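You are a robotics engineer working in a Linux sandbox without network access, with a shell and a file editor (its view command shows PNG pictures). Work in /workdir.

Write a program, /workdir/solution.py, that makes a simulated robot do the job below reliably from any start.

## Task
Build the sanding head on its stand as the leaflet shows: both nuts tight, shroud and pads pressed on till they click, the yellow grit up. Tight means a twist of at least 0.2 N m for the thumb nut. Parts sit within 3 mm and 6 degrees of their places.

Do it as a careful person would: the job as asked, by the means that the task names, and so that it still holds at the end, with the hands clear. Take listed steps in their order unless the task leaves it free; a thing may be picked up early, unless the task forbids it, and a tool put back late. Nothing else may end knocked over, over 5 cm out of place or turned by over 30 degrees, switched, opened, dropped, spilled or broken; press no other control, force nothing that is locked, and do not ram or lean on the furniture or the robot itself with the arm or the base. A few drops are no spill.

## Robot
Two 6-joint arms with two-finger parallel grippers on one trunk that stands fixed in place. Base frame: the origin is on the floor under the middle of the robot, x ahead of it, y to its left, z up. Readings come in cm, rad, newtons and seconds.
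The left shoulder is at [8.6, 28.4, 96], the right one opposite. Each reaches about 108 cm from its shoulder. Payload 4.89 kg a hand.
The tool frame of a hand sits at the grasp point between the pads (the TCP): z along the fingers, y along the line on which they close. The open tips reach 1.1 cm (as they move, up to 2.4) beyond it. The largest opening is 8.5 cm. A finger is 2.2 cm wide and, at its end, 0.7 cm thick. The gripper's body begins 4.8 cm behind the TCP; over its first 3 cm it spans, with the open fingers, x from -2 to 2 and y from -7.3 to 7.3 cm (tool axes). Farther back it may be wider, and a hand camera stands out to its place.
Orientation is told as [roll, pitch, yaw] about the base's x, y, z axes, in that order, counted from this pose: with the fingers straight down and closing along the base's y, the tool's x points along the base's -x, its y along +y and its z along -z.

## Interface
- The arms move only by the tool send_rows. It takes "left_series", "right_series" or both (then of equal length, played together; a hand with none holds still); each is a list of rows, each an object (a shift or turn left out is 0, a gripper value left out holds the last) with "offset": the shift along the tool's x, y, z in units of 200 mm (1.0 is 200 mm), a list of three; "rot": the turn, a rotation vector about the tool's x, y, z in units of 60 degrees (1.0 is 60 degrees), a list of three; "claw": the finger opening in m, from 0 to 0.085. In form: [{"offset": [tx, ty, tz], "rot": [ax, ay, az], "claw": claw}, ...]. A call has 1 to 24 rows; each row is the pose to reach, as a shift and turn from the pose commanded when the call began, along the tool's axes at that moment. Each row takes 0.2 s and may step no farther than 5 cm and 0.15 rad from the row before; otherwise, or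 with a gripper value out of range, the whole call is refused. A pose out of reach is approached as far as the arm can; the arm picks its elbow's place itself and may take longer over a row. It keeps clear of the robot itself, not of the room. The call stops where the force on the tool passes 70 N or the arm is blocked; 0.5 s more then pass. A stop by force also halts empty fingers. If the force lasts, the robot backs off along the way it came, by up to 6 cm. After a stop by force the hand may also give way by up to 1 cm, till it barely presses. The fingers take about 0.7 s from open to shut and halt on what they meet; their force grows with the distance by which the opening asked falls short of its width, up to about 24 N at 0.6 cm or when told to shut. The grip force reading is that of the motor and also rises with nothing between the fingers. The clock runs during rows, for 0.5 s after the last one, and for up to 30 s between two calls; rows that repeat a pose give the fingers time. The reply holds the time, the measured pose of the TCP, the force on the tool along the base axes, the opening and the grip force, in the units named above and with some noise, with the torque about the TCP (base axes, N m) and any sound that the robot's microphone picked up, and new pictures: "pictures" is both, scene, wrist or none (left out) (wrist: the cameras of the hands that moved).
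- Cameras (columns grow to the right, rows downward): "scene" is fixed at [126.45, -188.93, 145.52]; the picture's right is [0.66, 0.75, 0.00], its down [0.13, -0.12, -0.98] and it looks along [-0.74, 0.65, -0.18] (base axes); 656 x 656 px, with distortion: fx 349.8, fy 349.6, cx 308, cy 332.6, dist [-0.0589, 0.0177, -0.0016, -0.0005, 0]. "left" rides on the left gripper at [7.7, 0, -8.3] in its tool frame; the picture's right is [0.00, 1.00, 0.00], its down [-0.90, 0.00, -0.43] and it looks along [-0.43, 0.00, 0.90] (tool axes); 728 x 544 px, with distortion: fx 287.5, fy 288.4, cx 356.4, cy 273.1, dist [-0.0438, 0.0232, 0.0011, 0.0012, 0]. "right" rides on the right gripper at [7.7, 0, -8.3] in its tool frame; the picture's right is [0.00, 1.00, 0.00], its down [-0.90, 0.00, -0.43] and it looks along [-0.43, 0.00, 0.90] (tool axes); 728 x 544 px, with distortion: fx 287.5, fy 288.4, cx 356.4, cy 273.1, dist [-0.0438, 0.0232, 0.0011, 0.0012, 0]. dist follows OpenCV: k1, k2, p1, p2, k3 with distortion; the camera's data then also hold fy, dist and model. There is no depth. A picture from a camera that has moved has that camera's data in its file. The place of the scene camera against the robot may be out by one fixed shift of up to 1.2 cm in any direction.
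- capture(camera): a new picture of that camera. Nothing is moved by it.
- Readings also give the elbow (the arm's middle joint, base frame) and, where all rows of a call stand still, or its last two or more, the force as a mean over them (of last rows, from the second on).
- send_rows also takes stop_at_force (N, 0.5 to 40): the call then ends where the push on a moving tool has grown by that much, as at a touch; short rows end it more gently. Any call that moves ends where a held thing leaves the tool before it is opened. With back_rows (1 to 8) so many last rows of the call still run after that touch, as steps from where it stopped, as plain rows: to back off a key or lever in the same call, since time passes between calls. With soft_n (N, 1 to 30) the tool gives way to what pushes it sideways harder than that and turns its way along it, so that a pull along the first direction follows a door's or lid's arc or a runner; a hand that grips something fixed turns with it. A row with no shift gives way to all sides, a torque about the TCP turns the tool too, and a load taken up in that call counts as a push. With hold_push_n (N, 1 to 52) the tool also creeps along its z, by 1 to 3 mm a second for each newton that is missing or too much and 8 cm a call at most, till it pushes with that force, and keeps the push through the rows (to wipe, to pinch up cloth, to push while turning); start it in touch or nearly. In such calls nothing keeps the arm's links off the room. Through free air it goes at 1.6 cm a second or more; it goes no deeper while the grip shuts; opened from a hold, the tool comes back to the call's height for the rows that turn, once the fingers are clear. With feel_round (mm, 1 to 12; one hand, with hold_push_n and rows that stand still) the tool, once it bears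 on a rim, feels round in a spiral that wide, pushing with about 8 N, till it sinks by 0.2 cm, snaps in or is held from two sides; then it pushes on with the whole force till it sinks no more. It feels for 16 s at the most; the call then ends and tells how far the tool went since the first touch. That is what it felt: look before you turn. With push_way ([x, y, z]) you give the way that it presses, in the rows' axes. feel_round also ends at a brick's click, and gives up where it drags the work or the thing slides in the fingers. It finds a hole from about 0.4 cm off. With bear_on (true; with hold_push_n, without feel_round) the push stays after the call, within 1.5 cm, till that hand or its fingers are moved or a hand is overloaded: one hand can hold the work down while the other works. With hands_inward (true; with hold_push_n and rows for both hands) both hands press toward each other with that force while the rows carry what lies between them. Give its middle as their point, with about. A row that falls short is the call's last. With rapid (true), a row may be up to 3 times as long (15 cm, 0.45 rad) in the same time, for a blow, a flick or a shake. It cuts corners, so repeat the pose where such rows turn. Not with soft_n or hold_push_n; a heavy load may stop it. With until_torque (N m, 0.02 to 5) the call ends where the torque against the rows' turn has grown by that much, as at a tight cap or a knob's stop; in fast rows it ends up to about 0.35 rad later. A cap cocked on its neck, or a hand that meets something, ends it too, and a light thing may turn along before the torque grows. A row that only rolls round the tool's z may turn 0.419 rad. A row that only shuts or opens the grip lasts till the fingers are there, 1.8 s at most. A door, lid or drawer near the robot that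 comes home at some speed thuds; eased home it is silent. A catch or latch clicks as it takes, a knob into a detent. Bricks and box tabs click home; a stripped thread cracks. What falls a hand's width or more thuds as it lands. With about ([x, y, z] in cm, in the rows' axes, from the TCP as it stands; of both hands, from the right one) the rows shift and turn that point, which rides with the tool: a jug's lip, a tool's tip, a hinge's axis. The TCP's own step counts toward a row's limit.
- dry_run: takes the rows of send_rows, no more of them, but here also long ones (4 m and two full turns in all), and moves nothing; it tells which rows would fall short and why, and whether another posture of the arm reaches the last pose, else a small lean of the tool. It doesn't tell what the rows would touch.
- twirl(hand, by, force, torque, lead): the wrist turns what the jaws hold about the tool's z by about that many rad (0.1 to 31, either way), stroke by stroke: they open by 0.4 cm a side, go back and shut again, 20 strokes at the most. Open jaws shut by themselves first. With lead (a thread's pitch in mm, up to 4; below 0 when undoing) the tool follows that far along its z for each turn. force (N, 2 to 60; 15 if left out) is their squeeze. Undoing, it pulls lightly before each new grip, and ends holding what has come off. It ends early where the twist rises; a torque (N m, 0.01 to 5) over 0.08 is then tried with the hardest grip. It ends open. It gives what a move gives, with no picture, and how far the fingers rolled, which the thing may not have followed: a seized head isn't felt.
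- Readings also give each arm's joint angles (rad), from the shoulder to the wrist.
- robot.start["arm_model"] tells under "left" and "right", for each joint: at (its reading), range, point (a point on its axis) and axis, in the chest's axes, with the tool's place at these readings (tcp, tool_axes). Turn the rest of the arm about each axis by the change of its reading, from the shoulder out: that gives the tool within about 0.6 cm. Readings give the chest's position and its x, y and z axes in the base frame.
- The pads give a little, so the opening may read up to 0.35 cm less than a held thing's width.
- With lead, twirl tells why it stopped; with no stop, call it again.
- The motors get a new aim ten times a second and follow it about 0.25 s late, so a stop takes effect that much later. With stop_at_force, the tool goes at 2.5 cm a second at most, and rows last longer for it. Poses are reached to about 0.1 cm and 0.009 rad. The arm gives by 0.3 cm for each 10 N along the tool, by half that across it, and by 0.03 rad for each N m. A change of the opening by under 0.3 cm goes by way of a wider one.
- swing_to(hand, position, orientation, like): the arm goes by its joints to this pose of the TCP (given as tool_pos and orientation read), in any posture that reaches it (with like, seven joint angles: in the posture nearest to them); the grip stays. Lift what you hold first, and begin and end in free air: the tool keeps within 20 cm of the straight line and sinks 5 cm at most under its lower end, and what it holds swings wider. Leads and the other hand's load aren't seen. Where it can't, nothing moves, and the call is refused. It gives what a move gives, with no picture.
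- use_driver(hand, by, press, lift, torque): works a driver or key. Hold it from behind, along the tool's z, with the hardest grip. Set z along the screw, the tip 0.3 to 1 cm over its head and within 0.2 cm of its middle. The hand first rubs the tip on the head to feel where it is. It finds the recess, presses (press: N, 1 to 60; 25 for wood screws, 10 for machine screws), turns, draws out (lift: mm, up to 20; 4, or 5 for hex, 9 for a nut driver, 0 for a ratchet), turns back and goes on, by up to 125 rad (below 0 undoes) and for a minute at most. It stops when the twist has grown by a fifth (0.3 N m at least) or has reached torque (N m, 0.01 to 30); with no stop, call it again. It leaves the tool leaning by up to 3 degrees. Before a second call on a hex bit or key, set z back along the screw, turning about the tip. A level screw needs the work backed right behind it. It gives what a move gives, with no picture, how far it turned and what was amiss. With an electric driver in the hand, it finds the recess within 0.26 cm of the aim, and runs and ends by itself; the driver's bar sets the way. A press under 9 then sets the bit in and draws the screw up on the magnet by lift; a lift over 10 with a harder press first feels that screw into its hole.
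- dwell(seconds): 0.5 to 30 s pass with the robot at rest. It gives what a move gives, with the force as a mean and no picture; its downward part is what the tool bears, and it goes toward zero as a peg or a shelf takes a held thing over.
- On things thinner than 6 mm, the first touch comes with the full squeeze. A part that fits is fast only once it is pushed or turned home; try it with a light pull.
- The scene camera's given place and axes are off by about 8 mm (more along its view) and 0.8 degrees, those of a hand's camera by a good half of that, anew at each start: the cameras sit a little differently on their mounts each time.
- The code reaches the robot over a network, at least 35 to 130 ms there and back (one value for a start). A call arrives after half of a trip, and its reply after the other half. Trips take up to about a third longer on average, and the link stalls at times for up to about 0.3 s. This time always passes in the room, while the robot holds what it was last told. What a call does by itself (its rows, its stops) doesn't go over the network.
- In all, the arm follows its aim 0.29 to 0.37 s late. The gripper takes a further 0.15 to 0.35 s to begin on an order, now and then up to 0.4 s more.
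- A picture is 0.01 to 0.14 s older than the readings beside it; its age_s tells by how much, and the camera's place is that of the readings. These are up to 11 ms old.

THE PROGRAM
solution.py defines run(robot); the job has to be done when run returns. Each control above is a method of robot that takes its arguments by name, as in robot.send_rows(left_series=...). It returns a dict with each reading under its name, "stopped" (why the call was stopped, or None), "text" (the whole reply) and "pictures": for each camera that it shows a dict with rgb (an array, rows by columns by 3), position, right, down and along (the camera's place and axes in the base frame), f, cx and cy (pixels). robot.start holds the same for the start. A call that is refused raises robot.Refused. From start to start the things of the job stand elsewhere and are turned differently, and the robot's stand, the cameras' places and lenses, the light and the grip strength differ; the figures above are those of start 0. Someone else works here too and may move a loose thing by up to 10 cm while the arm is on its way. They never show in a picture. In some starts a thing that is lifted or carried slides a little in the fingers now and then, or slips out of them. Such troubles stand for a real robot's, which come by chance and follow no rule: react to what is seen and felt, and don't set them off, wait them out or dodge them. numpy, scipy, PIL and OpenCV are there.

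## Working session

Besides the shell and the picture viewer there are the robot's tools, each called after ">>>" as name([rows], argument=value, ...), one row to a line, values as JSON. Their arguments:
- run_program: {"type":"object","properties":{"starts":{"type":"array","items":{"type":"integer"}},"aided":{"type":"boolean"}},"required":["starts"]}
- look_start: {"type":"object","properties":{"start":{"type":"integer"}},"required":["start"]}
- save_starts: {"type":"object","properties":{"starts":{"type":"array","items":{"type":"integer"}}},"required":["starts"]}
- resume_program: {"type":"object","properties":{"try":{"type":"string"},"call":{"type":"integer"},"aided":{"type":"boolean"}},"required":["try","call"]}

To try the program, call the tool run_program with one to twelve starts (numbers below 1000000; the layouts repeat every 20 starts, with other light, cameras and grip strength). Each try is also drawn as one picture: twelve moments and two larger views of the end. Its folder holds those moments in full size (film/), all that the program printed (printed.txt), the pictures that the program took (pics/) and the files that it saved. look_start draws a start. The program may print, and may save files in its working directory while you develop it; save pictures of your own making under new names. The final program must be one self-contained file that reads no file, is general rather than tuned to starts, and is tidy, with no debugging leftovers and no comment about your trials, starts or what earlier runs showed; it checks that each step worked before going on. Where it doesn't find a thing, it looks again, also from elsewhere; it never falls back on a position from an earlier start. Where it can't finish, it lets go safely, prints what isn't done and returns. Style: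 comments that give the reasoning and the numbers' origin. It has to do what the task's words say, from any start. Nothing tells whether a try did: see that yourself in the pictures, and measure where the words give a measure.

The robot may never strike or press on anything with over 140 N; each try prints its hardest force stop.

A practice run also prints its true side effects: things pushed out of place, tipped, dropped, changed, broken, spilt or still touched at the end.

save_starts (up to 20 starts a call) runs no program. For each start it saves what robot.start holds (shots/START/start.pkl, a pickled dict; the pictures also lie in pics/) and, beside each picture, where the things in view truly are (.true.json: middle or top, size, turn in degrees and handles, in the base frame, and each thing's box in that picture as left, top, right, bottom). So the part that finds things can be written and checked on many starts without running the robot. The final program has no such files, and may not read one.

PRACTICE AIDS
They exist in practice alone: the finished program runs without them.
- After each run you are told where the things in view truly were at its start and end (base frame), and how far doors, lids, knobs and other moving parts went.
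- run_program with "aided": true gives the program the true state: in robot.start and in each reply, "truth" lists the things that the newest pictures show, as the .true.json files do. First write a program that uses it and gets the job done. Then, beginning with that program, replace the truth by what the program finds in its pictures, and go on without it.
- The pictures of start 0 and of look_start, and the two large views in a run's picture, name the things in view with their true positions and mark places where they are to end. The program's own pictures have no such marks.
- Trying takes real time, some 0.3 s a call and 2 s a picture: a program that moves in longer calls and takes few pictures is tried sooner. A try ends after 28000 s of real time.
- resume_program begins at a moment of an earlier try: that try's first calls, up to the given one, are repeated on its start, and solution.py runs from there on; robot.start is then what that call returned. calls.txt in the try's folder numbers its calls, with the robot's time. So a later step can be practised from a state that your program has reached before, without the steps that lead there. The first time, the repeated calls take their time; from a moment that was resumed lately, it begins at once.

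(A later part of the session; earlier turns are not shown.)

>>> run_program(starts=[6,12], aided=true)

```text
start 6: the program ran to its end; ended at 995 s after 616 calls; force stops 0; side effects: none; picture: runs/012_start6/film.png
truly, at the start (base frame, cm): adapter plate middle [48.4, 19.4, 78.1], turned 45.0 degrees; air motor middle [40.8, 28.6, 80.6], turned 51.0 degrees; rubber buffer middle [42.1, -0.8, 75.1], turned 28.0 degrees; rubber buffer middle [64.8, -17.5, 75.1], turned 62.0 degrees; dust fan middle [76.8, 4.2, 75.8], turned -11.0 degrees; thumb nut middle [66.5, 17.2, 76.0], turned -144.0 degrees; thumb nut middle [62.0, 23.3, 76.0], turned -166.0 degrees; dust shroud middle [85.1, -1.3, 76.5], turned 9.0 degrees; backing pad middle [73.5, -5.7, 75.9], turned -45.0 degrees; abrasive pad middle [67.5, -11.7, 76.5], turned -45.0 degrees; leaflet middle [71.6, 37.1, 87.3], turned -53.0 degrees; wrist stand middle [59.0, 8.8, 77.7], turned -45.0 degrees; sanding head kit board middle [59.0, 8.8, 75.0], turned -45.0 degrees
truly, at the end (base frame, cm): adapter plate middle [52.6, 0.8, 78.2], turned -26.0 degrees; air motor middle [50.7, -2.9, 78.1], turned -26.0 degrees; rubber buffer middle [47.0, 4.2, 77.7], turned -54.0 degrees; rubber buffer middle [58.7, -1.5, 78.7], turned 160.0 degrees; dust fan middle [76.3, 4.6, 75.8], turned -11.0 degrees; thumb nut middle [34.4, 20.6, 76.0], turned -141.0 degrees; thumb nut middle [57.5, -4.0, 78.5], turned -26.0 degrees; dust shroud middle [84.6, -1.0, 76.5], turned 9.0 degrees; backing pad middle [73.1, -5.3, 75.9], turned -45.0 degrees; abrasive pad middle [67.0, -11.3, 76.5], turned -45.0 degrees; leaflet middle [71.6, 37.1, 87.3], turned -53.0 degrees
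truly, parts that move: sander head turns from 0 (shut) to 70 (open) degrees: -0 at the start, -0 to -0 on the way, -0 at the end; forearm link turns from 0 (shut) to 90 (open) degrees: -0 at the start, -0 to -0 on the way, -0 at the end
98 trouble: the stand isn't where it was
132 trouble: the stand isn't where it was
166 trouble: the stand isn't where it was
200 trouble: the stand isn't where it was
349 trouble: the rubber buffer isn't on its seat
396 trouble: the air motor isn't where it was
479 trouble: no clear path for the left hand
884 trouble: the fingers have missed the nut
907 trouble: the fingers have missed the nut
928 trouble: the fingers have missed the nut
949 trouble: the fingers have missed the nut
970 trouble: the fingers have missed the nut
990 trouble: the fingers have missed the nut
990 Giving up: it has failed six times. Not done: tighten the thumb nut, fit the thumb nut, tighten the thumb nut, fit the dust fan, fit the dust shroud, press the dust shroud, fit the backing pad, press the backing pad, fit the abrasive pad, press the abrasive pad.
END undone 10 clock 995 cpu 84 calls 527 pics 89

start 12: the program ran to its end; ended at 283 s after 175 calls; force stops 0; side effects: none; picture: runs/012_start12/film.png
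truly, at the start (base frame, cm): adapter plate middle [48.4, 19.4, 78.1], turned 45.0 degrees; air motor middle [33.9, 24.3, 80.6], turned 60.0 degrees; rubber buffer middle [75.1, 4.2, 76.3], turned -5.0 degrees; rubber buffer middle [63.6, -16.1, 75.1], turned 135.0 degrees; dust fan middle [68.9, 12.4, 75.8], turned 65.0 degrees; thumb nut middle [47.4, 2.9, 76.0], turned 51.0 degrees; thumb nut middle [63.9, 18.8, 76.0], turned -151.0 degrees; dust shroud middle [86.0, -3.1, 76.5], turned -102.0 degrees; backing pad middle [54.5, -2.2, 75.9], turned 137.0 degrees; abrasive pad middle [67.5, -11.7, 76.5], turned -45.0 degrees; wrist stand middle [59.0, 8.8, 77.7], turned -45.0 degrees; leaflet middle [85.1, 24.9, 87.3], turned -49.0 degrees; sanding head kit board middle [59.0, 8.8, 75.0], turned -45.0 degrees
truly, at the end (base frame, cm): adapter plate middle [59.0, 8.8, 82.1], turned -45.0 degrees; air motor middle [33.9, 24.3, 80.6], turned 60.0 degrees; rubber buffer middle [39.3, 15.9, 76.3], turned -11.0 degrees; rubber buffer middle [63.6, -16.1, 75.1], turned 135.0 degrees; dust fan middle [68.9, 12.4, 75.8], turned 65.0 degrees; thumb nut middle [47.4, 2.9, 76.0], turned 51.0 degrees; thumb nut middle [63.9, 18.8, 76.0], turned -151.0 degrees; dust shroud middle [86.0, -3.1, 76.5], turned -102.0 degrees; backing pad middle [54.5, -2.2, 75.9], turned 137.0 degrees; abrasive pad middle [67.5, -11.7, 76.5], turned -45.0 degrees
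139 trouble: the rubber buffer can't be made out in the fingers
166 trouble: the rubber buffer can't be made out in the fingers
192 trouble: the rubber buffer can't be made out in the fingers
219 trouble: the rubber buffer can't be made out in the fingers
244 trouble: the rubber buffer can't be made out in the fingers
269 trouble: the rubber buffer can't be made out in the fingers
269 Giving up: it has failed six times. Not done: fit the rubber buffer, fit the rubber buffer, fit the air motor, fit the thumb nut, tighten the thumb nut, fit the thumb nut, tighten the thumb nut, fit the dust fan, fit the dust shroud, press the dust shroud, fit the backing pad, press the backing pad, fit the abrasive pad, press the abrasive pad.
END undone 14 clock 283 cpu 57 calls 131 pics 44
```

```bash
cd /workdir; head -75 runs/012_start12/log.txt | cut -c1-260
```

```text
  45.5   41   stock 16 missing []
  45.5   42 stand ERR [ 0.01 -0.01 -0.13] tilt 0.0/0 yaw -45.0/-45.0 [array([-0.39,  0.16, -0.59,  0.  , -0.  , -0.  ]), array([ 0.11,  0.07, -0.7 , -0.  , -0.  ,  0.  ])]
  45.5   42    abrasive pad 0.75 [20.53 -8.52  1.39] 1
  45.5   42    dust shroud 0.54 [27.62 10.64  1.36] 0
  45.5   42    rubber buffer 0.75 [ 20.83 -14.45  -0.01] 0
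  45.5   42    rubber buffer 0.80 [14.67  8.14  1.14] 0
  45.5   42    thumb nut 0.70 [ -4.   -12.44   0.88] 0
  45.5   42    thumb nut 0.66 [-3.61 10.53  0.83] 1
  45.5   42    air motor 0.63 [-28.72  -6.83   5.52] 0
  45.5   42    adapter plate 0.63 [-15.    -0.02   2.95] 0
  45.5   42    backing pad 0.79 [  4.61 -11.03   0.86] 4
  45.5   42    dust fan 0.72 [4.52 9.52 0.79] 0
  45.5   42 take
  45.5   42   grip adapter plate straight ('left', 'lean 0 yaw -135')
  78.3   42   confirm adapter plate True 0.86 [15] ERR [ 0.   -0.02 -0.13] tilt 0.0/0 yaw 45.0/45.0
  78.3   42   grip adapter plate straight ('left', 'lean 0 yaw -135')
  80.5   43   confirm adapter plate True 0.86 [15, 16] ERR [-0.02  0.   -0.13] tilt 0.0/0 yaw 45.0/45.0
  80.5   43   grip adapter plate straight ('left', 'lean 0 yaw -135')
  84.8   43      l 11 {'stop_at_force': 4} err [-0.03  0.07 -0.06] z 78.92 F [-0.8 -0.5 -0.6] T [-0.01  0.01 -0.02] gap 6.51  
  86.3   43      l 4 {'stop_at_force': 4} err [0.01 0.03 0.04] z 78.02 F [-0.2  0.5  0.1] T [ 0.01  0.02 -0.01] gap 6.51  
  87.5   43      l 3 {'stop_at_force': 4} err [0.01 0.01 0.01] z 77.49 F [0.1 0.7 0. ] T [ 0.01  0.02 -0.02] gap 6.51  
  89.6   43   hold 17 adapter plate False q 0.73 mid [-0.04 -0.06 -0.48] axis [-0.17  0.07] free [ 0.01 -0.   -0.11] [ 0.21 -0.03] ERR [-0.04  0.01 -0.12] tilt 0.2/0 yaw 45.2/45.0
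  89.6   43 lift
  91.8   43      l 6 {'stop_at_force': 14} err [-0.01  0.03 -0.02] z 80.47 F [-0.8 -0.7 -3.5] T [ 0.02 -0.03 -0.02] gap 5.0  
  91.8   43 line_up
  95.9   43   hold 18 adapter plate True q 0.64 mid [-0.04 -0.05 -0.61] axis [0.36 0.1 ] free [-0.  0.  0.] [0.36 0.11] ERR [-0.06 -0.01 -0.05] tilt 0.5/0 yaw -45.0/-45.0
  95.9   43   head True [18] stand [-0.04 -0.03 -0.13]
  95.9   43 insert
  98.2   43      l 2 {'stop_at_force': 2.5} err [ 0.04  0.03 -0.02] z 83.24 F [-0.1 -0.2 -2.9] T [-0.01  0.01 -0.01] gap 5.0  
  99.5   43      l 3 {'stop_at_force': 2.5} err [ 0.01 -0.06 -0.05] z 82.61 F [-0.2  0.1 -3.1] T [-0.01  0.01 -0.01] gap 5.0  
 101.7   43      l 11 {'stop_at_force': 2.5} err [ 0.03 -0.04  0.39] z 82.30 F [ 0.2 -0.1 -2.1] T [ 0.02 -0.03  0.01] gap 5.0 STOP 8 (left hand): force; the c 
 106.5   43      l 12 {'stop_at_force': 2.5} err [-0.01  0.03 -0.02] z 81.89 F [ 0.1 -0.9 -2.7] T [-0.02 -0.03  0.  ] gap 5.0  
 108.1   43      l 4 {'stop_at_force': 3.5} err [-0.02  0.03  0.19] z 81.50 F [ 0.  0. -2.] T [ 0.03 -0.02 -0.02] gap 5.0 STOP 4 (left hand): force; the c 
 110.6   43      l 2 {'stop_at_force': 3.5} err [ 0.01 -0.02  0.2 ] z 81.51 F [ 0.7 -0.5 -2.8] T [ 0.01 -0.01  0.01] gap 5.0 STOP 2 (left hand): force; the c 
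 112.9   43      l 2 {'stop_at_force': 3.5} err [ 0.   -0.01  0.2 ] z 81.51 F [-0.8  0.7 -3.6] T [-0.02  0.06 -0.02] gap 5.0 STOP 2 (left hand): force; the c 
 115.5   43      l 2 {'stop_at_force': 3.5} err [0.03 0.01 0.21] z 81.52 F [ 0.4 -0.1 -3.7] T [ 0.01 -0.03  0.  ] gap 5.0 STOP 2 (left hand): force; the c 
 118.0   43      l 2 {'stop_at_force': 3.5} err [-0.03 -0.03  0.2 ] z 81.51 F [ 0.2  0.4 -3.3] T [0.01 0.   0.  ] gap 5.0 STOP 2 (left hand): force; the c 
 120.5   43      l 2 {'stop_at_force': 3.5} err [-0.04  0.03  0.19] z 81.50 F [-1.3 -0.4 -1.7] T [-0.02 -0.03 -0.03] gap 5.0 STOP 2 (left hand): force; the c 
 126.4   44   head True [19, 20] stand [-0.05 -0.03 -0.13]
 126.4   44   inspected adapter plate [-0.05 -0.01  0.  ] ERR [-0.1  -0.04 -0.13] tilt 0.0/0 yaw -45.0/-45.0
 126.4   44 >> done: fit the adapter plate
 126.4   44 take
 126.4   44   grip rubber buffer straight ('left', 'lean 0 yaw 135')
 129.1   44   confirm rubber buffer True 0.79 [21] ERR [-0.08 -0.01 -0.08] tilt 0.0/0 yaw -85.0/-5.0
 129.1   45   grip rubber buffer straight ('left', 'lean 0 yaw 135')
 131.3   45   confirm rubber buffer True 0.74 [21, 22] ERR [-0.05 -0.03 -0.08] tilt 0.0/0 yaw -88.8/-5.0
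 131.3   45   grip rubber buffer straight ('left', 'lean 0 yaw 135')
 134.6   45      l 6 {'stop_at_force': 4} err [0.02 0.02 0.08] z 79.72 F [ 0.  -0.8 -0.2] T [ 0.01  0.   -0.03] gap 3.71  
 136.1   45      l 4 {'stop_at_force': 4} err [0.02 0.01 0.05] z 78.69 F [-0.8 -0.3  0.5] T [-0.01 -0.02  0.01] gap 3.71  
 137.4   45      l 3 {'stop_at_force': 4} err [ 0.01  0.02 -0.  ] z 78.14 F [-0.4  0.   0.2] T [-0.02  0.    0.  ] gap 3.71  
 138.7   45 >> trouble: the rubber buffer can't be made out in the fingers
 138.7   45 recover
 138.7   45 lift
 140.9   45      l 6 {'stop_at_force': 14} err [-0.01 -0.01 -0.04] z 81.09 F [-0.5  0.5  0.2] T [-0.04 -0.02 -0.02] gap 2.13  
 140.9   45 set_down
 147.2   46      l 6 {'stop_at_force': 2.5} err [-0.08  0.01  0.09] z 79.02 F [ 0.2 -0.4  0.1] T [0.01 0.   0.03] gap 2.13  
 150.1   46      l 19 {'stop_at_force': 2.5} err [ 0.01 -0.04  0.97] z 78.10 F [0.3 0.6 1.3] T [ 0.01 -0.02 -0.01] gap 2.13 STOP 11 (left hand): force; the  
 154.1   46   confirm rubber buffer True 0.73 [24] ERR [-0.03 -0.05 -0.08] tilt 0.0/0 yaw -61.0/23.0
 154.1   46 take
 154.1   46   grip rubber buffer straight None
 154.1   46 take
 154.1   46   grip rubber buffer straight ('left', 'lean 0 yaw 150')
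 156.3   47   confirm rubber buffer True 0.67 [25] ERR [-0.03 -0.09 -0.08] tilt 0.0/0 yaw -70.2/23.0
 156.3   47   grip rubber buffer straight ('left', 'lean 0 yaw 150')
 158.3   47   confirm rubber buffer True 0.76 [25, 26] ERR [-0.01 -0.08 -0.08] tilt 0.0/0 yaw -74.0/23.0
 158.3   47   grip rubber buffer straight ('left', 'lean 0 yaw 150')
 161.9   47      l 7 {'stop_at_force': 4} err [-0.03  0.02 -0.07] z 79.57 F [-0.2  0.3 -0.6] T [-0.01 -0.01  0.02] gap 3.73  
 163.4   47      l 4 {'stop_at_force': 4} err [ 0.01 -0.03 -0.03] z 78.61 F [ 0.5 -0.9 -0.4] T [-0.01  0.    0.01] gap 3.73  
 164.7   47      l 3 {'stop_at_force': 4} err [ 0.02 -0.    0.01] z 78.15 F [ 0.4 -0.5  0. ] T [ 0.   -0.02  0.04] gap 3.73  
 165.9   48 >> trouble: the rubber buffer can't be made out in the fingers
 165.9   48 recover
 165.9   48 lift
 168.2   48      l 6 {'stop_at_force': 14} err [-0.02 -0.   -0.03] z 81.12 F [-0.1 -1.  -0.2] T [ 0.02  0.   -0.05] gap 2.2  
 168.2   48 set_down
 171.4   48      l 6 {'stop_at_force': 2.5} err [-0.    0.03 -0.02] z 78.93 F [-0.6  0.9  0.1] T [ 0.    0.02 -0.02] gap 2.2  
```

```bash
cd /workdir; head -75 runs/012_start6/log.txt | cut -c1-240
```

```text
  47.2   39   stock 16 missing []
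  47.2   40 stand ERR [ 0.03 -0.01 -0.16] tilt 0.0/0 yaw -44.9/-45.0 [array([-0.63,  0.01,  0.18, -0.  ,  0.01,  0.  ]), array([ 0.11, -0.11,  0.28,  0.01, -0.  , -0.01])]
  47.2   40    abrasive pad 0.79 [20.51 -8.54  1.41] 0
  47.2   40    dust shroud 0.60 [25.67 11.19  1.36] 1
  47.2   40    rubber buffer 0.69 [ 22.72 -14.65  -0.01] 0
  47.2   40    rubber buffer 0.85 [ -5.22 -18.84   0.01] 0
  47.2   40    thumb nut 0.78 [-0.59 11.2   0.86] 0
  47.2   40    thumb nut 0.75 [-8.11 12.31  0.86] 0
  47.2   40    air motor 0.64 [-26.9    1.09   5.51] 1
  47.2   40    adapter plate 0.69 [-15.    -0.01   2.95] 0
  47.2   40    backing pad 0.78 [20.54 -0.03  0.78] 0
  47.2   40    dust fan 0.69 [15.83  9.29  0.77] 1
  47.2   40 take
  47.2   40   grip adapter plate straight ('left', 'lean 0 yaw -135')
  80.2   41   confirm adapter plate True 0.82 [15] ERR [-0.01 -0.03 -0.16] tilt 0.0/0 yaw 45.0/45.0
  80.2   41   grip adapter plate straight ('left', 'lean 0 yaw -135')
  82.2   41   confirm adapter plate True 0.85 [15, 16] ERR [ 0.01 -0.02 -0.16] tilt 0.0/0 yaw 45.1/45.0
  82.2   41   grip adapter plate straight ('left', 'lean 0 yaw -135')
  86.7   41      l 11 {'stop_at_force': 4} err [-0.1   0.06  0.05] z 79.00 F [0.1 0.1 0.8] T [ 0.   -0.01 -0.01] gap 6.51  
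  88.3   41      l 4 {'stop_at_force': 4} err [-0.    0.07  0.02] z 77.97 F [0. 0. 0.] T [-0.01  0.03  0.  ] gap 6.51  
  89.6   41      l 3 {'stop_at_force': 4} err [-0.02  0.03 -0.04] z 77.41 F [-0.6 -0.5 -0.2] T [-0.03  0.   -0.03] gap 6.51  
  91.9   41   hold 17 adapter plate False q 0.72 mid [-0.06 -0.05 -0.52] axis [-0.2   0.22] free [ 0.01 -0.02 -0.08] [0.01 0.08] ERR [ 0.01 -0.07 -0.16] tilt 0.1/0 yaw 45.3/45.0
  91.9   41 lift
  94.1   41      l 6 {'stop_at_force': 14} err [-0.04  0.03 -0.1 ] z 80.32 F [ 0.3 -0.4 -2.5] T [0.   0.03 0.  ] gap 5.0  
  94.1   41 line_up
  98.2   42   hold 18 adapter plate True q 0.66 mid [-0.08 -0.05 -0.52] axis [0.3  0.03] free [ 0.01 -0.01 -0.06] [0.07 0.09] ERR [ 0.06 -0.13 -0.16] tilt 0.7/0 yaw -45.4/-45.0
  98.2   42   head False [18] stand [ 0.03 -0.01 -0.16]
  98.2   42 >> trouble: the stand isn't where it was
  98.2   42 recover
  98.2   42 lift
 100.7   42      l 6 {'stop_at_force': 14} err [-0.03  0.02  0.07] z 86.69 F [ 0.1  0.2 -3. ] T [-0.03  0.02 -0.02] gap 5.0  
 100.7   42 set_down
 106.0   42      l 6 {'stop_at_force': 2.5} err [-0.06 -0.06 -0.02] z 78.20 F [-0.5  0.3 -2.3] T [-0.01 -0.01  0.  ] gap 5.0  
 108.5   42      l 18 {'stop_at_force': 2.5} err [0.06 0.02 1.08] z 77.50 F [ 0.6  0.2 -2.6] T [-0.02 -0.04  0.  ] gap 5.0 STOP 9 (left hand): force; the c 
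 113.0   42   confirm adapter plate True 0.89 [19] ERR [ 0.04 -0.03 -0.16] tilt 0.0/0 yaw 30.1/30.0
 113.0   42 take
 113.0   42   grip adapter plate straight ('left', 'lean 0 yaw -150')
 115.1   43   confirm adapter plate True 0.85 [20] ERR [-0.01 -0.   -0.16] tilt 0.0/0 yaw 30.1/30.0
 115.1   43   grip adapter plate straight ('left', 'lean 0 yaw -150')
 117.0   43   confirm adapter plate True 0.86 [20, 21] ERR [ 0.01 -0.   -0.16] tilt 0.0/0 yaw 30.1/30.0
 117.0   43   grip adapter plate straight ('left', 'lean 0 yaw -150')
 121.5   43      l 11 {'stop_at_force': 4} err [0.14 0.07 0.21] z 79.16 F [-0.2  0.2  0.8] T [0.01 0.02 0.  ] gap 6.55  
 123.0   43      l 4 {'stop_at_force': 4} err [-0.1  -0.01  0.01] z 77.96 F [ 0.  -0.8  0.1] T [ 0.01 -0.01  0.03] gap 6.55  
 124.4   43      l 3 {'stop_at_force': 4} err [ 0.09 -0.04 -0.02] z 77.43 F [ 0.7  0.6 -0.5] T [-0.01  0.    0.01] gap 6.55  
 126.6   43   hold 22 adapter plate False q 0.76 mid [-0.02 -0.06 -0.5 ] axis [0.28 0.09] free [ 0.01 -0.01 -0.07] [0.45 0.06] ERR [-0.05 -0.05 -0.14] tilt 0.1/0 yaw 30.3/30.0
 126.6   43 lift
 128.9   43      l 6 {'stop_at_force': 14} err [ 0.09 -0.07 -0.06] z 80.38 F [ 0.  -0.2 -2.9] T [-0.01  0.    0.02] gap 4.99  
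 128.9   43 line_up
 132.3   44   hold 23 adapter plate True q 0.63 mid [-0.   -0.06 -0.5 ] axis [ 0.52 -0.12] free [ 0.02 -0.02 -0.09] [ 0.49 -0.16] ERR [ 0.01 -0.04 -0.12] tilt 0.7/1 yaw -45.0/-45.0
 132.3   44   head False [23] stand [ 0.03 -0.01 -0.16]
 132.3   44 >> trouble: the stand isn't where it was
 132.3   44 recover
 132.3   44 lift
 134.7   44      l 6 {'stop_at_force': 14} err [-0.04  0.    0.12] z 86.78 F [-0.2 -0.2 -3.1] T [ 0.03 -0.03 -0.01] gap 4.99  
 134.7   44 set_down
 139.7   44      l 6 {'stop_at_force': 2.5} err [0.02 0.09 0.01] z 78.25 F [-0.3  0.3 -3.1] T [0.01 0.02 0.  ] gap 4.99  
 142.3   44      l 19 {'stop_at_force': 2.5} err [-0.03  0.07  1.06] z 77.50 F [-0.6  0.4 -2. ] T [ 0.   -0.03 -0.02] gap 4.99 STOP 10 (left hand): force; the  
 146.9   44   confirm adapter plate True 0.88 [24] ERR [-0.07 -0.11 -0.16] tilt 0.0/0 yaw 29.7/30.0
 146.9   44 take
 146.9   44   grip adapter plate straight ('left', 'lean 0 yaw -150')
 148.9   45   confirm adapter plate True 0.84 [25] ERR [-0.08 -0.1  -0.16] tilt 0.0/0 yaw 29.7/30.0
 148.9   45   grip adapter plate straight ('left', 'lean 0 yaw -150')
 150.9   45   confirm adapter plate True 0.84 [25, 26] ERR [-0.03 -0.1  -0.16] tilt 0.0/0 yaw 29.7/30.0
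 150.9   45   grip adapter plate straight ('left', 'lean 0 yaw -150')
 155.3   45      l 11 {'stop_at_force': 4} err [-0.07 -0.07  0.14] z 79.09 F [ 0.6  0.4 -0.6] T [-0.05  0.    0.02] gap 6.58  
 156.9   45      l 4 {'stop_at_force': 4} err [ 0.07 -0.03 -0.04] z 77.91 F [ 0.6  1.1 -0.4] T [ 0.02 -0.01 -0.03] gap 6.58  
 158.3   45      l 3 {'stop_at_force': 4} err [ 0.   -0.02 -0.  ] z 77.45 F [ 0.1  0.4 -0.3] T [-0.02  0.02 -0.01] gap 6.58  
 160.3   45   hold 27 adapter plate False q 0.80 mid [-0.05 -0.06 -0.49] axis [0.04 0.17] free [ 0.   -0.01 -0.05] [0.06 0.04] ERR [-0.02 -0.03 -0.13] tilt 0.2/0 yaw 29.6/29.0
 160.3   45 lift
 162.6   45      l 6 {'stop_at_force': 14} err [ 0.06 -0.04 -0.04] z 80.41 F [ 0.4  0.3 -3.2] T [0.   0.   0.02] gap 5.01  
 162.6   45 line_up
 166.1   46   hold 28 adapter plate True q 0.65 mid [-0.07 -0.06 -0.49] axis [ 0.19 -0.12] free [-0.   -0.   -0.03] [0.03 0.05] ERR [ 0.07 -0.15 -0.15] tilt 0.2/0 yaw -45.0/-45.0
 166.1   46   head False [28] stand [ 0.03 -0.01 -0.16]
 166.1   46 >> trouble: the stand isn't where it was
 166.1   46 recover
```

```bash
cd /workdir; ls -l --time-style=full-iso runs/012_start6/ | awk '{print $7, $9}' | sed -n '1,8p;50,52p;88,100p'; grep -v "stop_at_force" runs/012_start6/log.txt | sed -n '50,110p' | cut -c1-200
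```

```text
 
00:00:00.000000000 calls.txt
22:54:01.818510229 film
00:00:00.000000000 film.png
22:53:28.710788187 log.txt
22:53:20.915263031 pics
22:53:31.219428965 printed.txt
22:36:36.661165228 solution.py
22:40:21.464529751 v042.pkl
22:40:26.837014216 v043.pkl
22:40:31.121224140 v044.pkl
22:52:27.546953256 v080.pkl
22:52:29.566841856 v081.pkl
22:52:42.942594637 v082.pkl
22:52:44.902606738 v083.pkl
22:52:54.848807429 v084.pkl
22:52:57.198346350 v085.pkl
22:53:07.373523322 v086.pkl
22:53:09.616537315 v087.pkl
22:53:18.813278689 v088.pkl
22:53:20.987543299 v089.pkl
 150.9   45   grip adapter plate straight ('left', 'lean 0 yaw -150')
 160.3   45   hold 27 adapter plate False q 0.80 mid [-0.05 -0.06 -0.49] axis [0.04 0.17] free [ 0.   -0.01 -0.05] [0.06 0.04] ERR [-0.02 -0.03 -0.13] tilt 0.2/0 yaw 29.6/29.0
 160.3   45 lift
 162.6   45 line_up
 166.1   46   hold 28 adapter plate True q 0.65 mid [-0.07 -0.06 -0.49] axis [ 0.19 -0.12] free [-0.   -0.   -0.03] [0.03 0.05] ERR [ 0.07 -0.15 -0.15] tilt 0.2/0 yaw -45.0/-45.0
 166.1   46   head False [28] stand [ 0.03 -0.01 -0.16]
 166.1   46 >> trouble: the stand isn't where it was
 166.1   46 recover
 166.1   46 lift
 168.4   46 set_down
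 180.3   46   confirm adapter plate True 0.89 [29] ERR [-0.06 -0.1  -0.16] tilt 0.0/0 yaw 30.0/30.0
 180.3   46 take
 180.3   46   grip adapter plate straight ('left', 'lean 0 yaw -150')
 182.3   47   confirm adapter plate True 0.84 [30] ERR [-0.08 -0.07 -0.16] tilt 0.0/0 yaw 30.0/30.0
 182.3   47   grip adapter plate straight ('left', 'lean 0 yaw -150')
 184.4   47   confirm adapter plate True 0.82 [30, 31] ERR [-0.05 -0.08 -0.16] tilt 0.0/0 yaw 30.0/30.0
 184.4   47   grip adapter plate straight ('left', 'lean 0 yaw -150')
 194.1   47   hold 32 adapter plate False q 0.76 mid [-0.07 -0.04 -0.55] axis [0.31 0.42] free [ 0.01 -0.02 -0.07] [0.5  0.35] ERR [-0.04 -0.02 -0.16] tilt 0.1/0 yaw 30.3/30.0
 194.1   47 lift
 196.4   47 line_up
 199.8   48   hold 33 adapter plate True q 0.66 mid [-0.1  -0.05 -0.55] axis [0.65 0.12] free [ 0.01 -0.   -0.06] [0.49 0.34] ERR [-0.02 -0.12 -0.15] tilt 0.6/0 yaw -45.0/-45.0
 199.8   48   head False [33] stand [ 0.03 -0.01 -0.16]
 199.8   48 >> trouble: the stand isn't where it was
 199.8   48 recover
 199.8   48 lift
 202.5   48 set_down
 214.7   48   confirm adapter plate True 0.90 [34] ERR [-0.   -0.05 -0.16] tilt 0.0/0 yaw 30.2/30.0
 214.7   48 take
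 214.7   48   grip adapter plate straight ('left', 'lean 0 yaw -150')
 216.8   49   confirm adapter plate True 0.85 [35] ERR [-0.05 -0.04 -0.16] tilt 0.0/0 yaw 30.3/30.0
 216.8   49   grip adapter plate straight ('left', 'lean 0 yaw -150')
 218.8   49   confirm adapter plate True 0.83 [35, 36] ERR [ 0.01 -0.04 -0.16] tilt 0.0/0 yaw 30.2/30.0
 218.8   49   grip adapter plate straight ('left', 'lean 0 yaw -150')
 228.5   50   hold 37 adapter plate False q 0.73 mid [-0.02 -0.05 -0.46] axis [-0.19  0.27] free [ 0.01 -0.02 -0.09] [0.03 0.16] ERR [ 0.02  0.01 -0.16] tilt 0.2/0 yaw 30.3/30.0
 228.5   50 lift
 230.8   50 line_up
 234.2   50   hold 38 adapter plate True q 0.61 mid [-0.04 -0.06 -0.46] axis [0.33 0.14] free [ 0.   -0.   -0.07] [0.07 0.12] ERR [ 0.01 -0.09 -0.12] tilt 0.8/0 yaw -44.8/-45.0
 234.2   50   head True [38] stand [ 0.01 -0.06 -0.16]
 234.2   50 insert
 251.8   50   head True [39, 40] stand [-0.01 -0.09 -0.16]
 251.8   51   inspected adapter plate [0.05 0.03 0.  ] ERR [-0.06 -0.16 -0.16] tilt 0.0/0 yaw -45.2/-45.0
 251.8   51 >> done: fit the adapter plate
 251.8   51 take
 251.8   51   grip rubber buffer straight ('left', 'lean 0 yaw -135')
 256.7   51   confirm rubber buffer True 0.75 [41] ERR [-0.08 -0.09 -0.11] tilt 0.0/0 yaw -169.8/62.0
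 256.7   51   grip rubber buffer straight ('left', 'lean 0 yaw -135')
 258.8   52   confirm rubber buffer True 0.74 [41, 42] ERR [-0.05 -0.08 -0.11] tilt 0.0/0 yaw -152.3/62.0
 258.8   52   grip rubber buffer straight ('left', 'lean 0 yaw -135')
 267.0   52   hold 43 rubber buffer False q 0.81 mid [-0.08 -0.07  1.88] axis [ 0.26 -0.02] free [ 0.02 -0.   -0.03] [ 0.72 -0.14] ERR [ 0.03  0.01 -0.09] tilt 0.3/0 yaw -152.3/62.0
 267.0   52 lift
 269.4   52 line_up
 272.0   52   hold 44 rubber buffer True q 0.83 mid [-0.08 -0.07  1.88] axis [ 0.32 -0.14] free [-0.02  0.    0.03] [ 0.17 -0.22] ERR [ 0.07 -0.01 -0.11] tilt 0.3/0 yaw -150.3/64.0
 272.0   52   head True [44] stand [ 0.01  0.02 -0.16] | plate [-0.08 -0.04 -0.16]
 272.0   52 insert
 300.6   53   head True [45, 46] stand [-0.   -0.01 -0.16] | plate [-0.04 -0.07 -0.16]
 300.6   53   inspected rubber buffer [-0.02  0.01  0.  ] ERR [ 0.   -0.09 -0.11] tilt 0.0/0 yaw -150.1/64.0
 300.6   53 >> done: fit the rubber buffer
 300.6   53 take
 300.6   53   grip rubber buffer straight ('left', 'lean 0 yaw -180')
 304.8   54   confirm rubber buffer True 0.80 [47] ERR [-0.06 -0.05 -0.11] tilt 0.0/0 yaw -62.9/28.0
 304.8   54   grip rubber buffer straight ('left', 'lean 0 yaw 165')
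```

View /workdir/runs/012_start6/film.png

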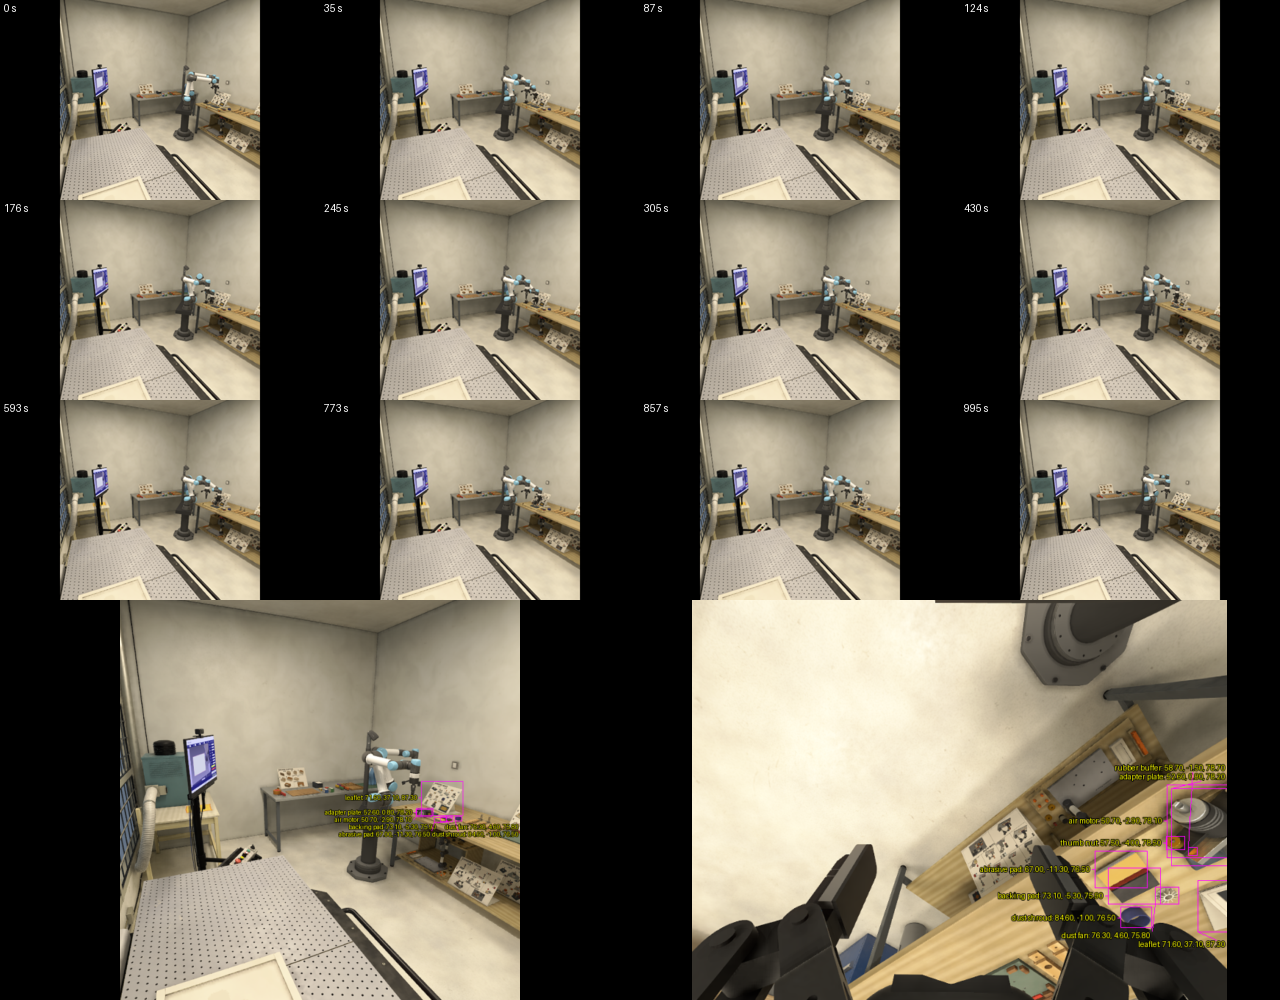

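```bash
cd /workdir; awk '$1>=272 && $1<=350' runs/012_start6/log.txt | cut -c1-200 | sed 's/stop_at_force/saf/'
```

```text
 272.0   52   hold 44 rubber buffer True q 0.83 mid [-0.08 -0.07  1.88] axis [ 0.32 -0.14] free [-0.02  0.    0.03] [ 0.17 -0.22] ERR [ 0.07 -0.01 -0.11] tilt 0.3/0 yaw -150.3/64.0
 272.0   52   head True [44] stand [ 0.01  0.02 -0.16] | plate [-0.08 -0.04 -0.16]
 272.0   52 insert
 274.3   52      l 1 {'saf': 2.5} err [ 0.11  0.03 -0.02] z 88.75 F [-0.1  1.2  0.3] T [0.   0.   0.03] gap 2.19  
 275.7   52      l 3 {'saf': 2.5} err [-0.01 -0.01 -0.  ] z 88.17 F [ 0.4  0.  -0.6] T [ 0.01  0.   -0.04] gap 2.19  
 278.2   52      l 11 {'saf': 2.5} err [0.01 0.08 0.42] z 87.84 F [-0.7  0.3  1.2] T [0.   0.   0.03] gap 2.19 STOP 10 (left hand): force; the  
 282.8   52      l 12 {'saf': 2.5} err [-0.   -0.07  0.41] z 87.83 F [ 0.2 -0.7  1.1] T [ 0.01 -0.01  0.  ] gap 2.19 STOP 10 (left hand): force; the  
 287.9   52      l 12 {'saf': 2.5} err [-0.03  0.09 -0.01] z 87.41 F [0.1 0.3 0.4] T [ 0.06 -0.01 -0.02] gap 2.19  
 293.5   52      l 24 {'saf': 3.5} err [ 0.07 -0.02  0.03] z 83.85 F [-0.3 -0.2 -0.2] T [-0.04  0.03  0.04] gap 2.19  
 295.0   52      l 4 {'saf': 3.5} err [ 0.01 -0.04  0.04] z 83.26 F [0.5 0.1 1.1] T [ 0.   -0.01  0.  ] gap 2.19  
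 300.6   53   head True [45, 46] stand [-0.   -0.01 -0.16] | plate [-0.04 -0.07 -0.16]
 300.6   53   inspected rubber buffer [-0.02  0.01  0.  ] ERR [ 0.   -0.09 -0.11] tilt 0.0/0 yaw -150.1/64.0
 300.6   53 >> done: fit the rubber buffer
 300.6   53 take
 300.6   53   grip rubber buffer straight ('left', 'lean 0 yaw -180')
 304.8   54   confirm rubber buffer True 0.80 [47] ERR [-0.06 -0.05 -0.11] tilt 0.0/0 yaw -62.9/28.0
 304.8   54   grip rubber buffer straight ('left', 'lean 0 yaw 165')
 306.9   54   confirm rubber buffer True 0.80 [47, 48] ERR [-0.03 -0.06 -0.11] tilt 0.0/0 yaw -47.9/28.0
 306.9   54   grip rubber buffer straight ('left', 'lean 0 yaw 165')
 310.8   54      l 7 {'saf': 4} err [-0.02  0.08 -0.18] z 78.24 F [-0.3  0.7 -0.3] T [ 0.01  0.02 -0.03] gap 3.68  
 312.2   54      l 3 {'saf': 4} err [ 0.02 -0.05 -0.02] z 77.40 F [ 0.3  0.9 -0.1] T [0.02 0.04 0.  ] gap 3.68  
 313.6   54      l 3 {'saf': 4} err [-0.02  0.02 -0.05] z 76.87 F [0.8 1.1 0.3] T [ 0.02  0.   -0.02] gap 3.68  
 315.1   55   hold 49 rubber buffer False q 0.63 mid [-0.18 -0.05  1.89] axis [0.36 0.1 ] free [ 0.04 -0.01 -0.05] [0.5  0.26] ERR [ 0.12 -0.04 -0.19] tilt 0.2/0 yaw -47.9/26.0
 315.1   55 lift
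 317.4   55      l 6 {'saf': 14} err [-0.02 -0.05 -0.02] z 79.86 F [-0.5 -1.   0.6] T [-0.01  0.03 -0.01] gap 2.11  
 317.4   55 line_up
 319.9   55   hold 50 rubber buffer True q 0.70 mid [-0.18 -0.06  1.89] axis [0.44 0.28] free [ 0.02 -0.   -0.03] [0.64 0.37] ERR [ 0.1  -0.04 -0.22] tilt 0.1/0 yaw -30.5/44.0
 319.9   55   head True [50] stand [ 0.05 -0.04 -0.16] | plate [ 0.03 -0.11 -0.16]
 319.9   55 insert
 322.4   55      l 2 {'saf': 2.5} err [-0.17 -0.03 -0.  ] z 88.78 F [ 0.4 -0.6  0.6] T [-0.01 -0.02  0.  ] gap 2.11  
 324.0   55      l 4 {'saf': 2.5} err [-0.07  0.01 -0.03] z 88.15 F [-1.   0.4 -0.1] T [ 0.02  0.03 -0.01] gap 2.11  
 326.9   55      l 11 {'saf': 2.5} err [0.01 0.03 0.01] z 87.44 F [ 1.  -0.2  0.2] T [ 0.02 -0.01 -0.01] gap 2.11  
 330.1   55      l 24 {'saf': 3.5} err [ 0.01 -0.1   2.04] z 86.00 F [-0.4 -0.6  0.1] T [-0.04  0.    0.03] gap 2.11 STOP 12 (left hand): force; the  
 332.6   55      l 19 {'saf': 3.5} err [-0.    0.02  2.77] z 86.00 F [ 0.7 -0.5  0.9] T [-0.04  0.03  0.  ] gap 2.11 STOP 3 (left hand): force; the c 
 335.2   55      l 19 {'saf': 3.5} err [-0.04  0.11  2.77] z 86.00 F [ 1.5 -1.1  1.2] T [-0.02 -0.03  0.01] gap 2.11 STOP 3 (left hand): force; the c 
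 337.9   55      l 19 {'saf': 3.5} err [-0.   -0.01  2.77] z 86.00 F [ 0.3 -0.9  1.4] T [-0.02 -0.02 -0.03] gap 2.11 STOP 3 (left hand): force; the c 
 340.4   55      l 19 {'saf': 3.5} err [-0.01  0.01  2.77] z 86.00 F [ 0.8 -1.   1.5] T [-0.03  0.01  0.  ] gap 2.11 STOP 3 (left hand): force; the c 
 343.0   55      l 19 {'saf': 3.5} err [-0.01  0.02  2.77] z 86.00 F [ 0.9 -0.6  1.1] T [ 0.04 -0.02  0.03] gap 2.11 STOP 3 (left hand): force; the c 
 349.1   55   head True [51, 52] stand [ 0.03 -0.05 -0.16] | plate [ 0.   -0.13 -0.16]
 349.1   56 >> trouble: the rubber buffer isn't on its seat
 349.1   56 recover
 349.1   56 take_stock
```

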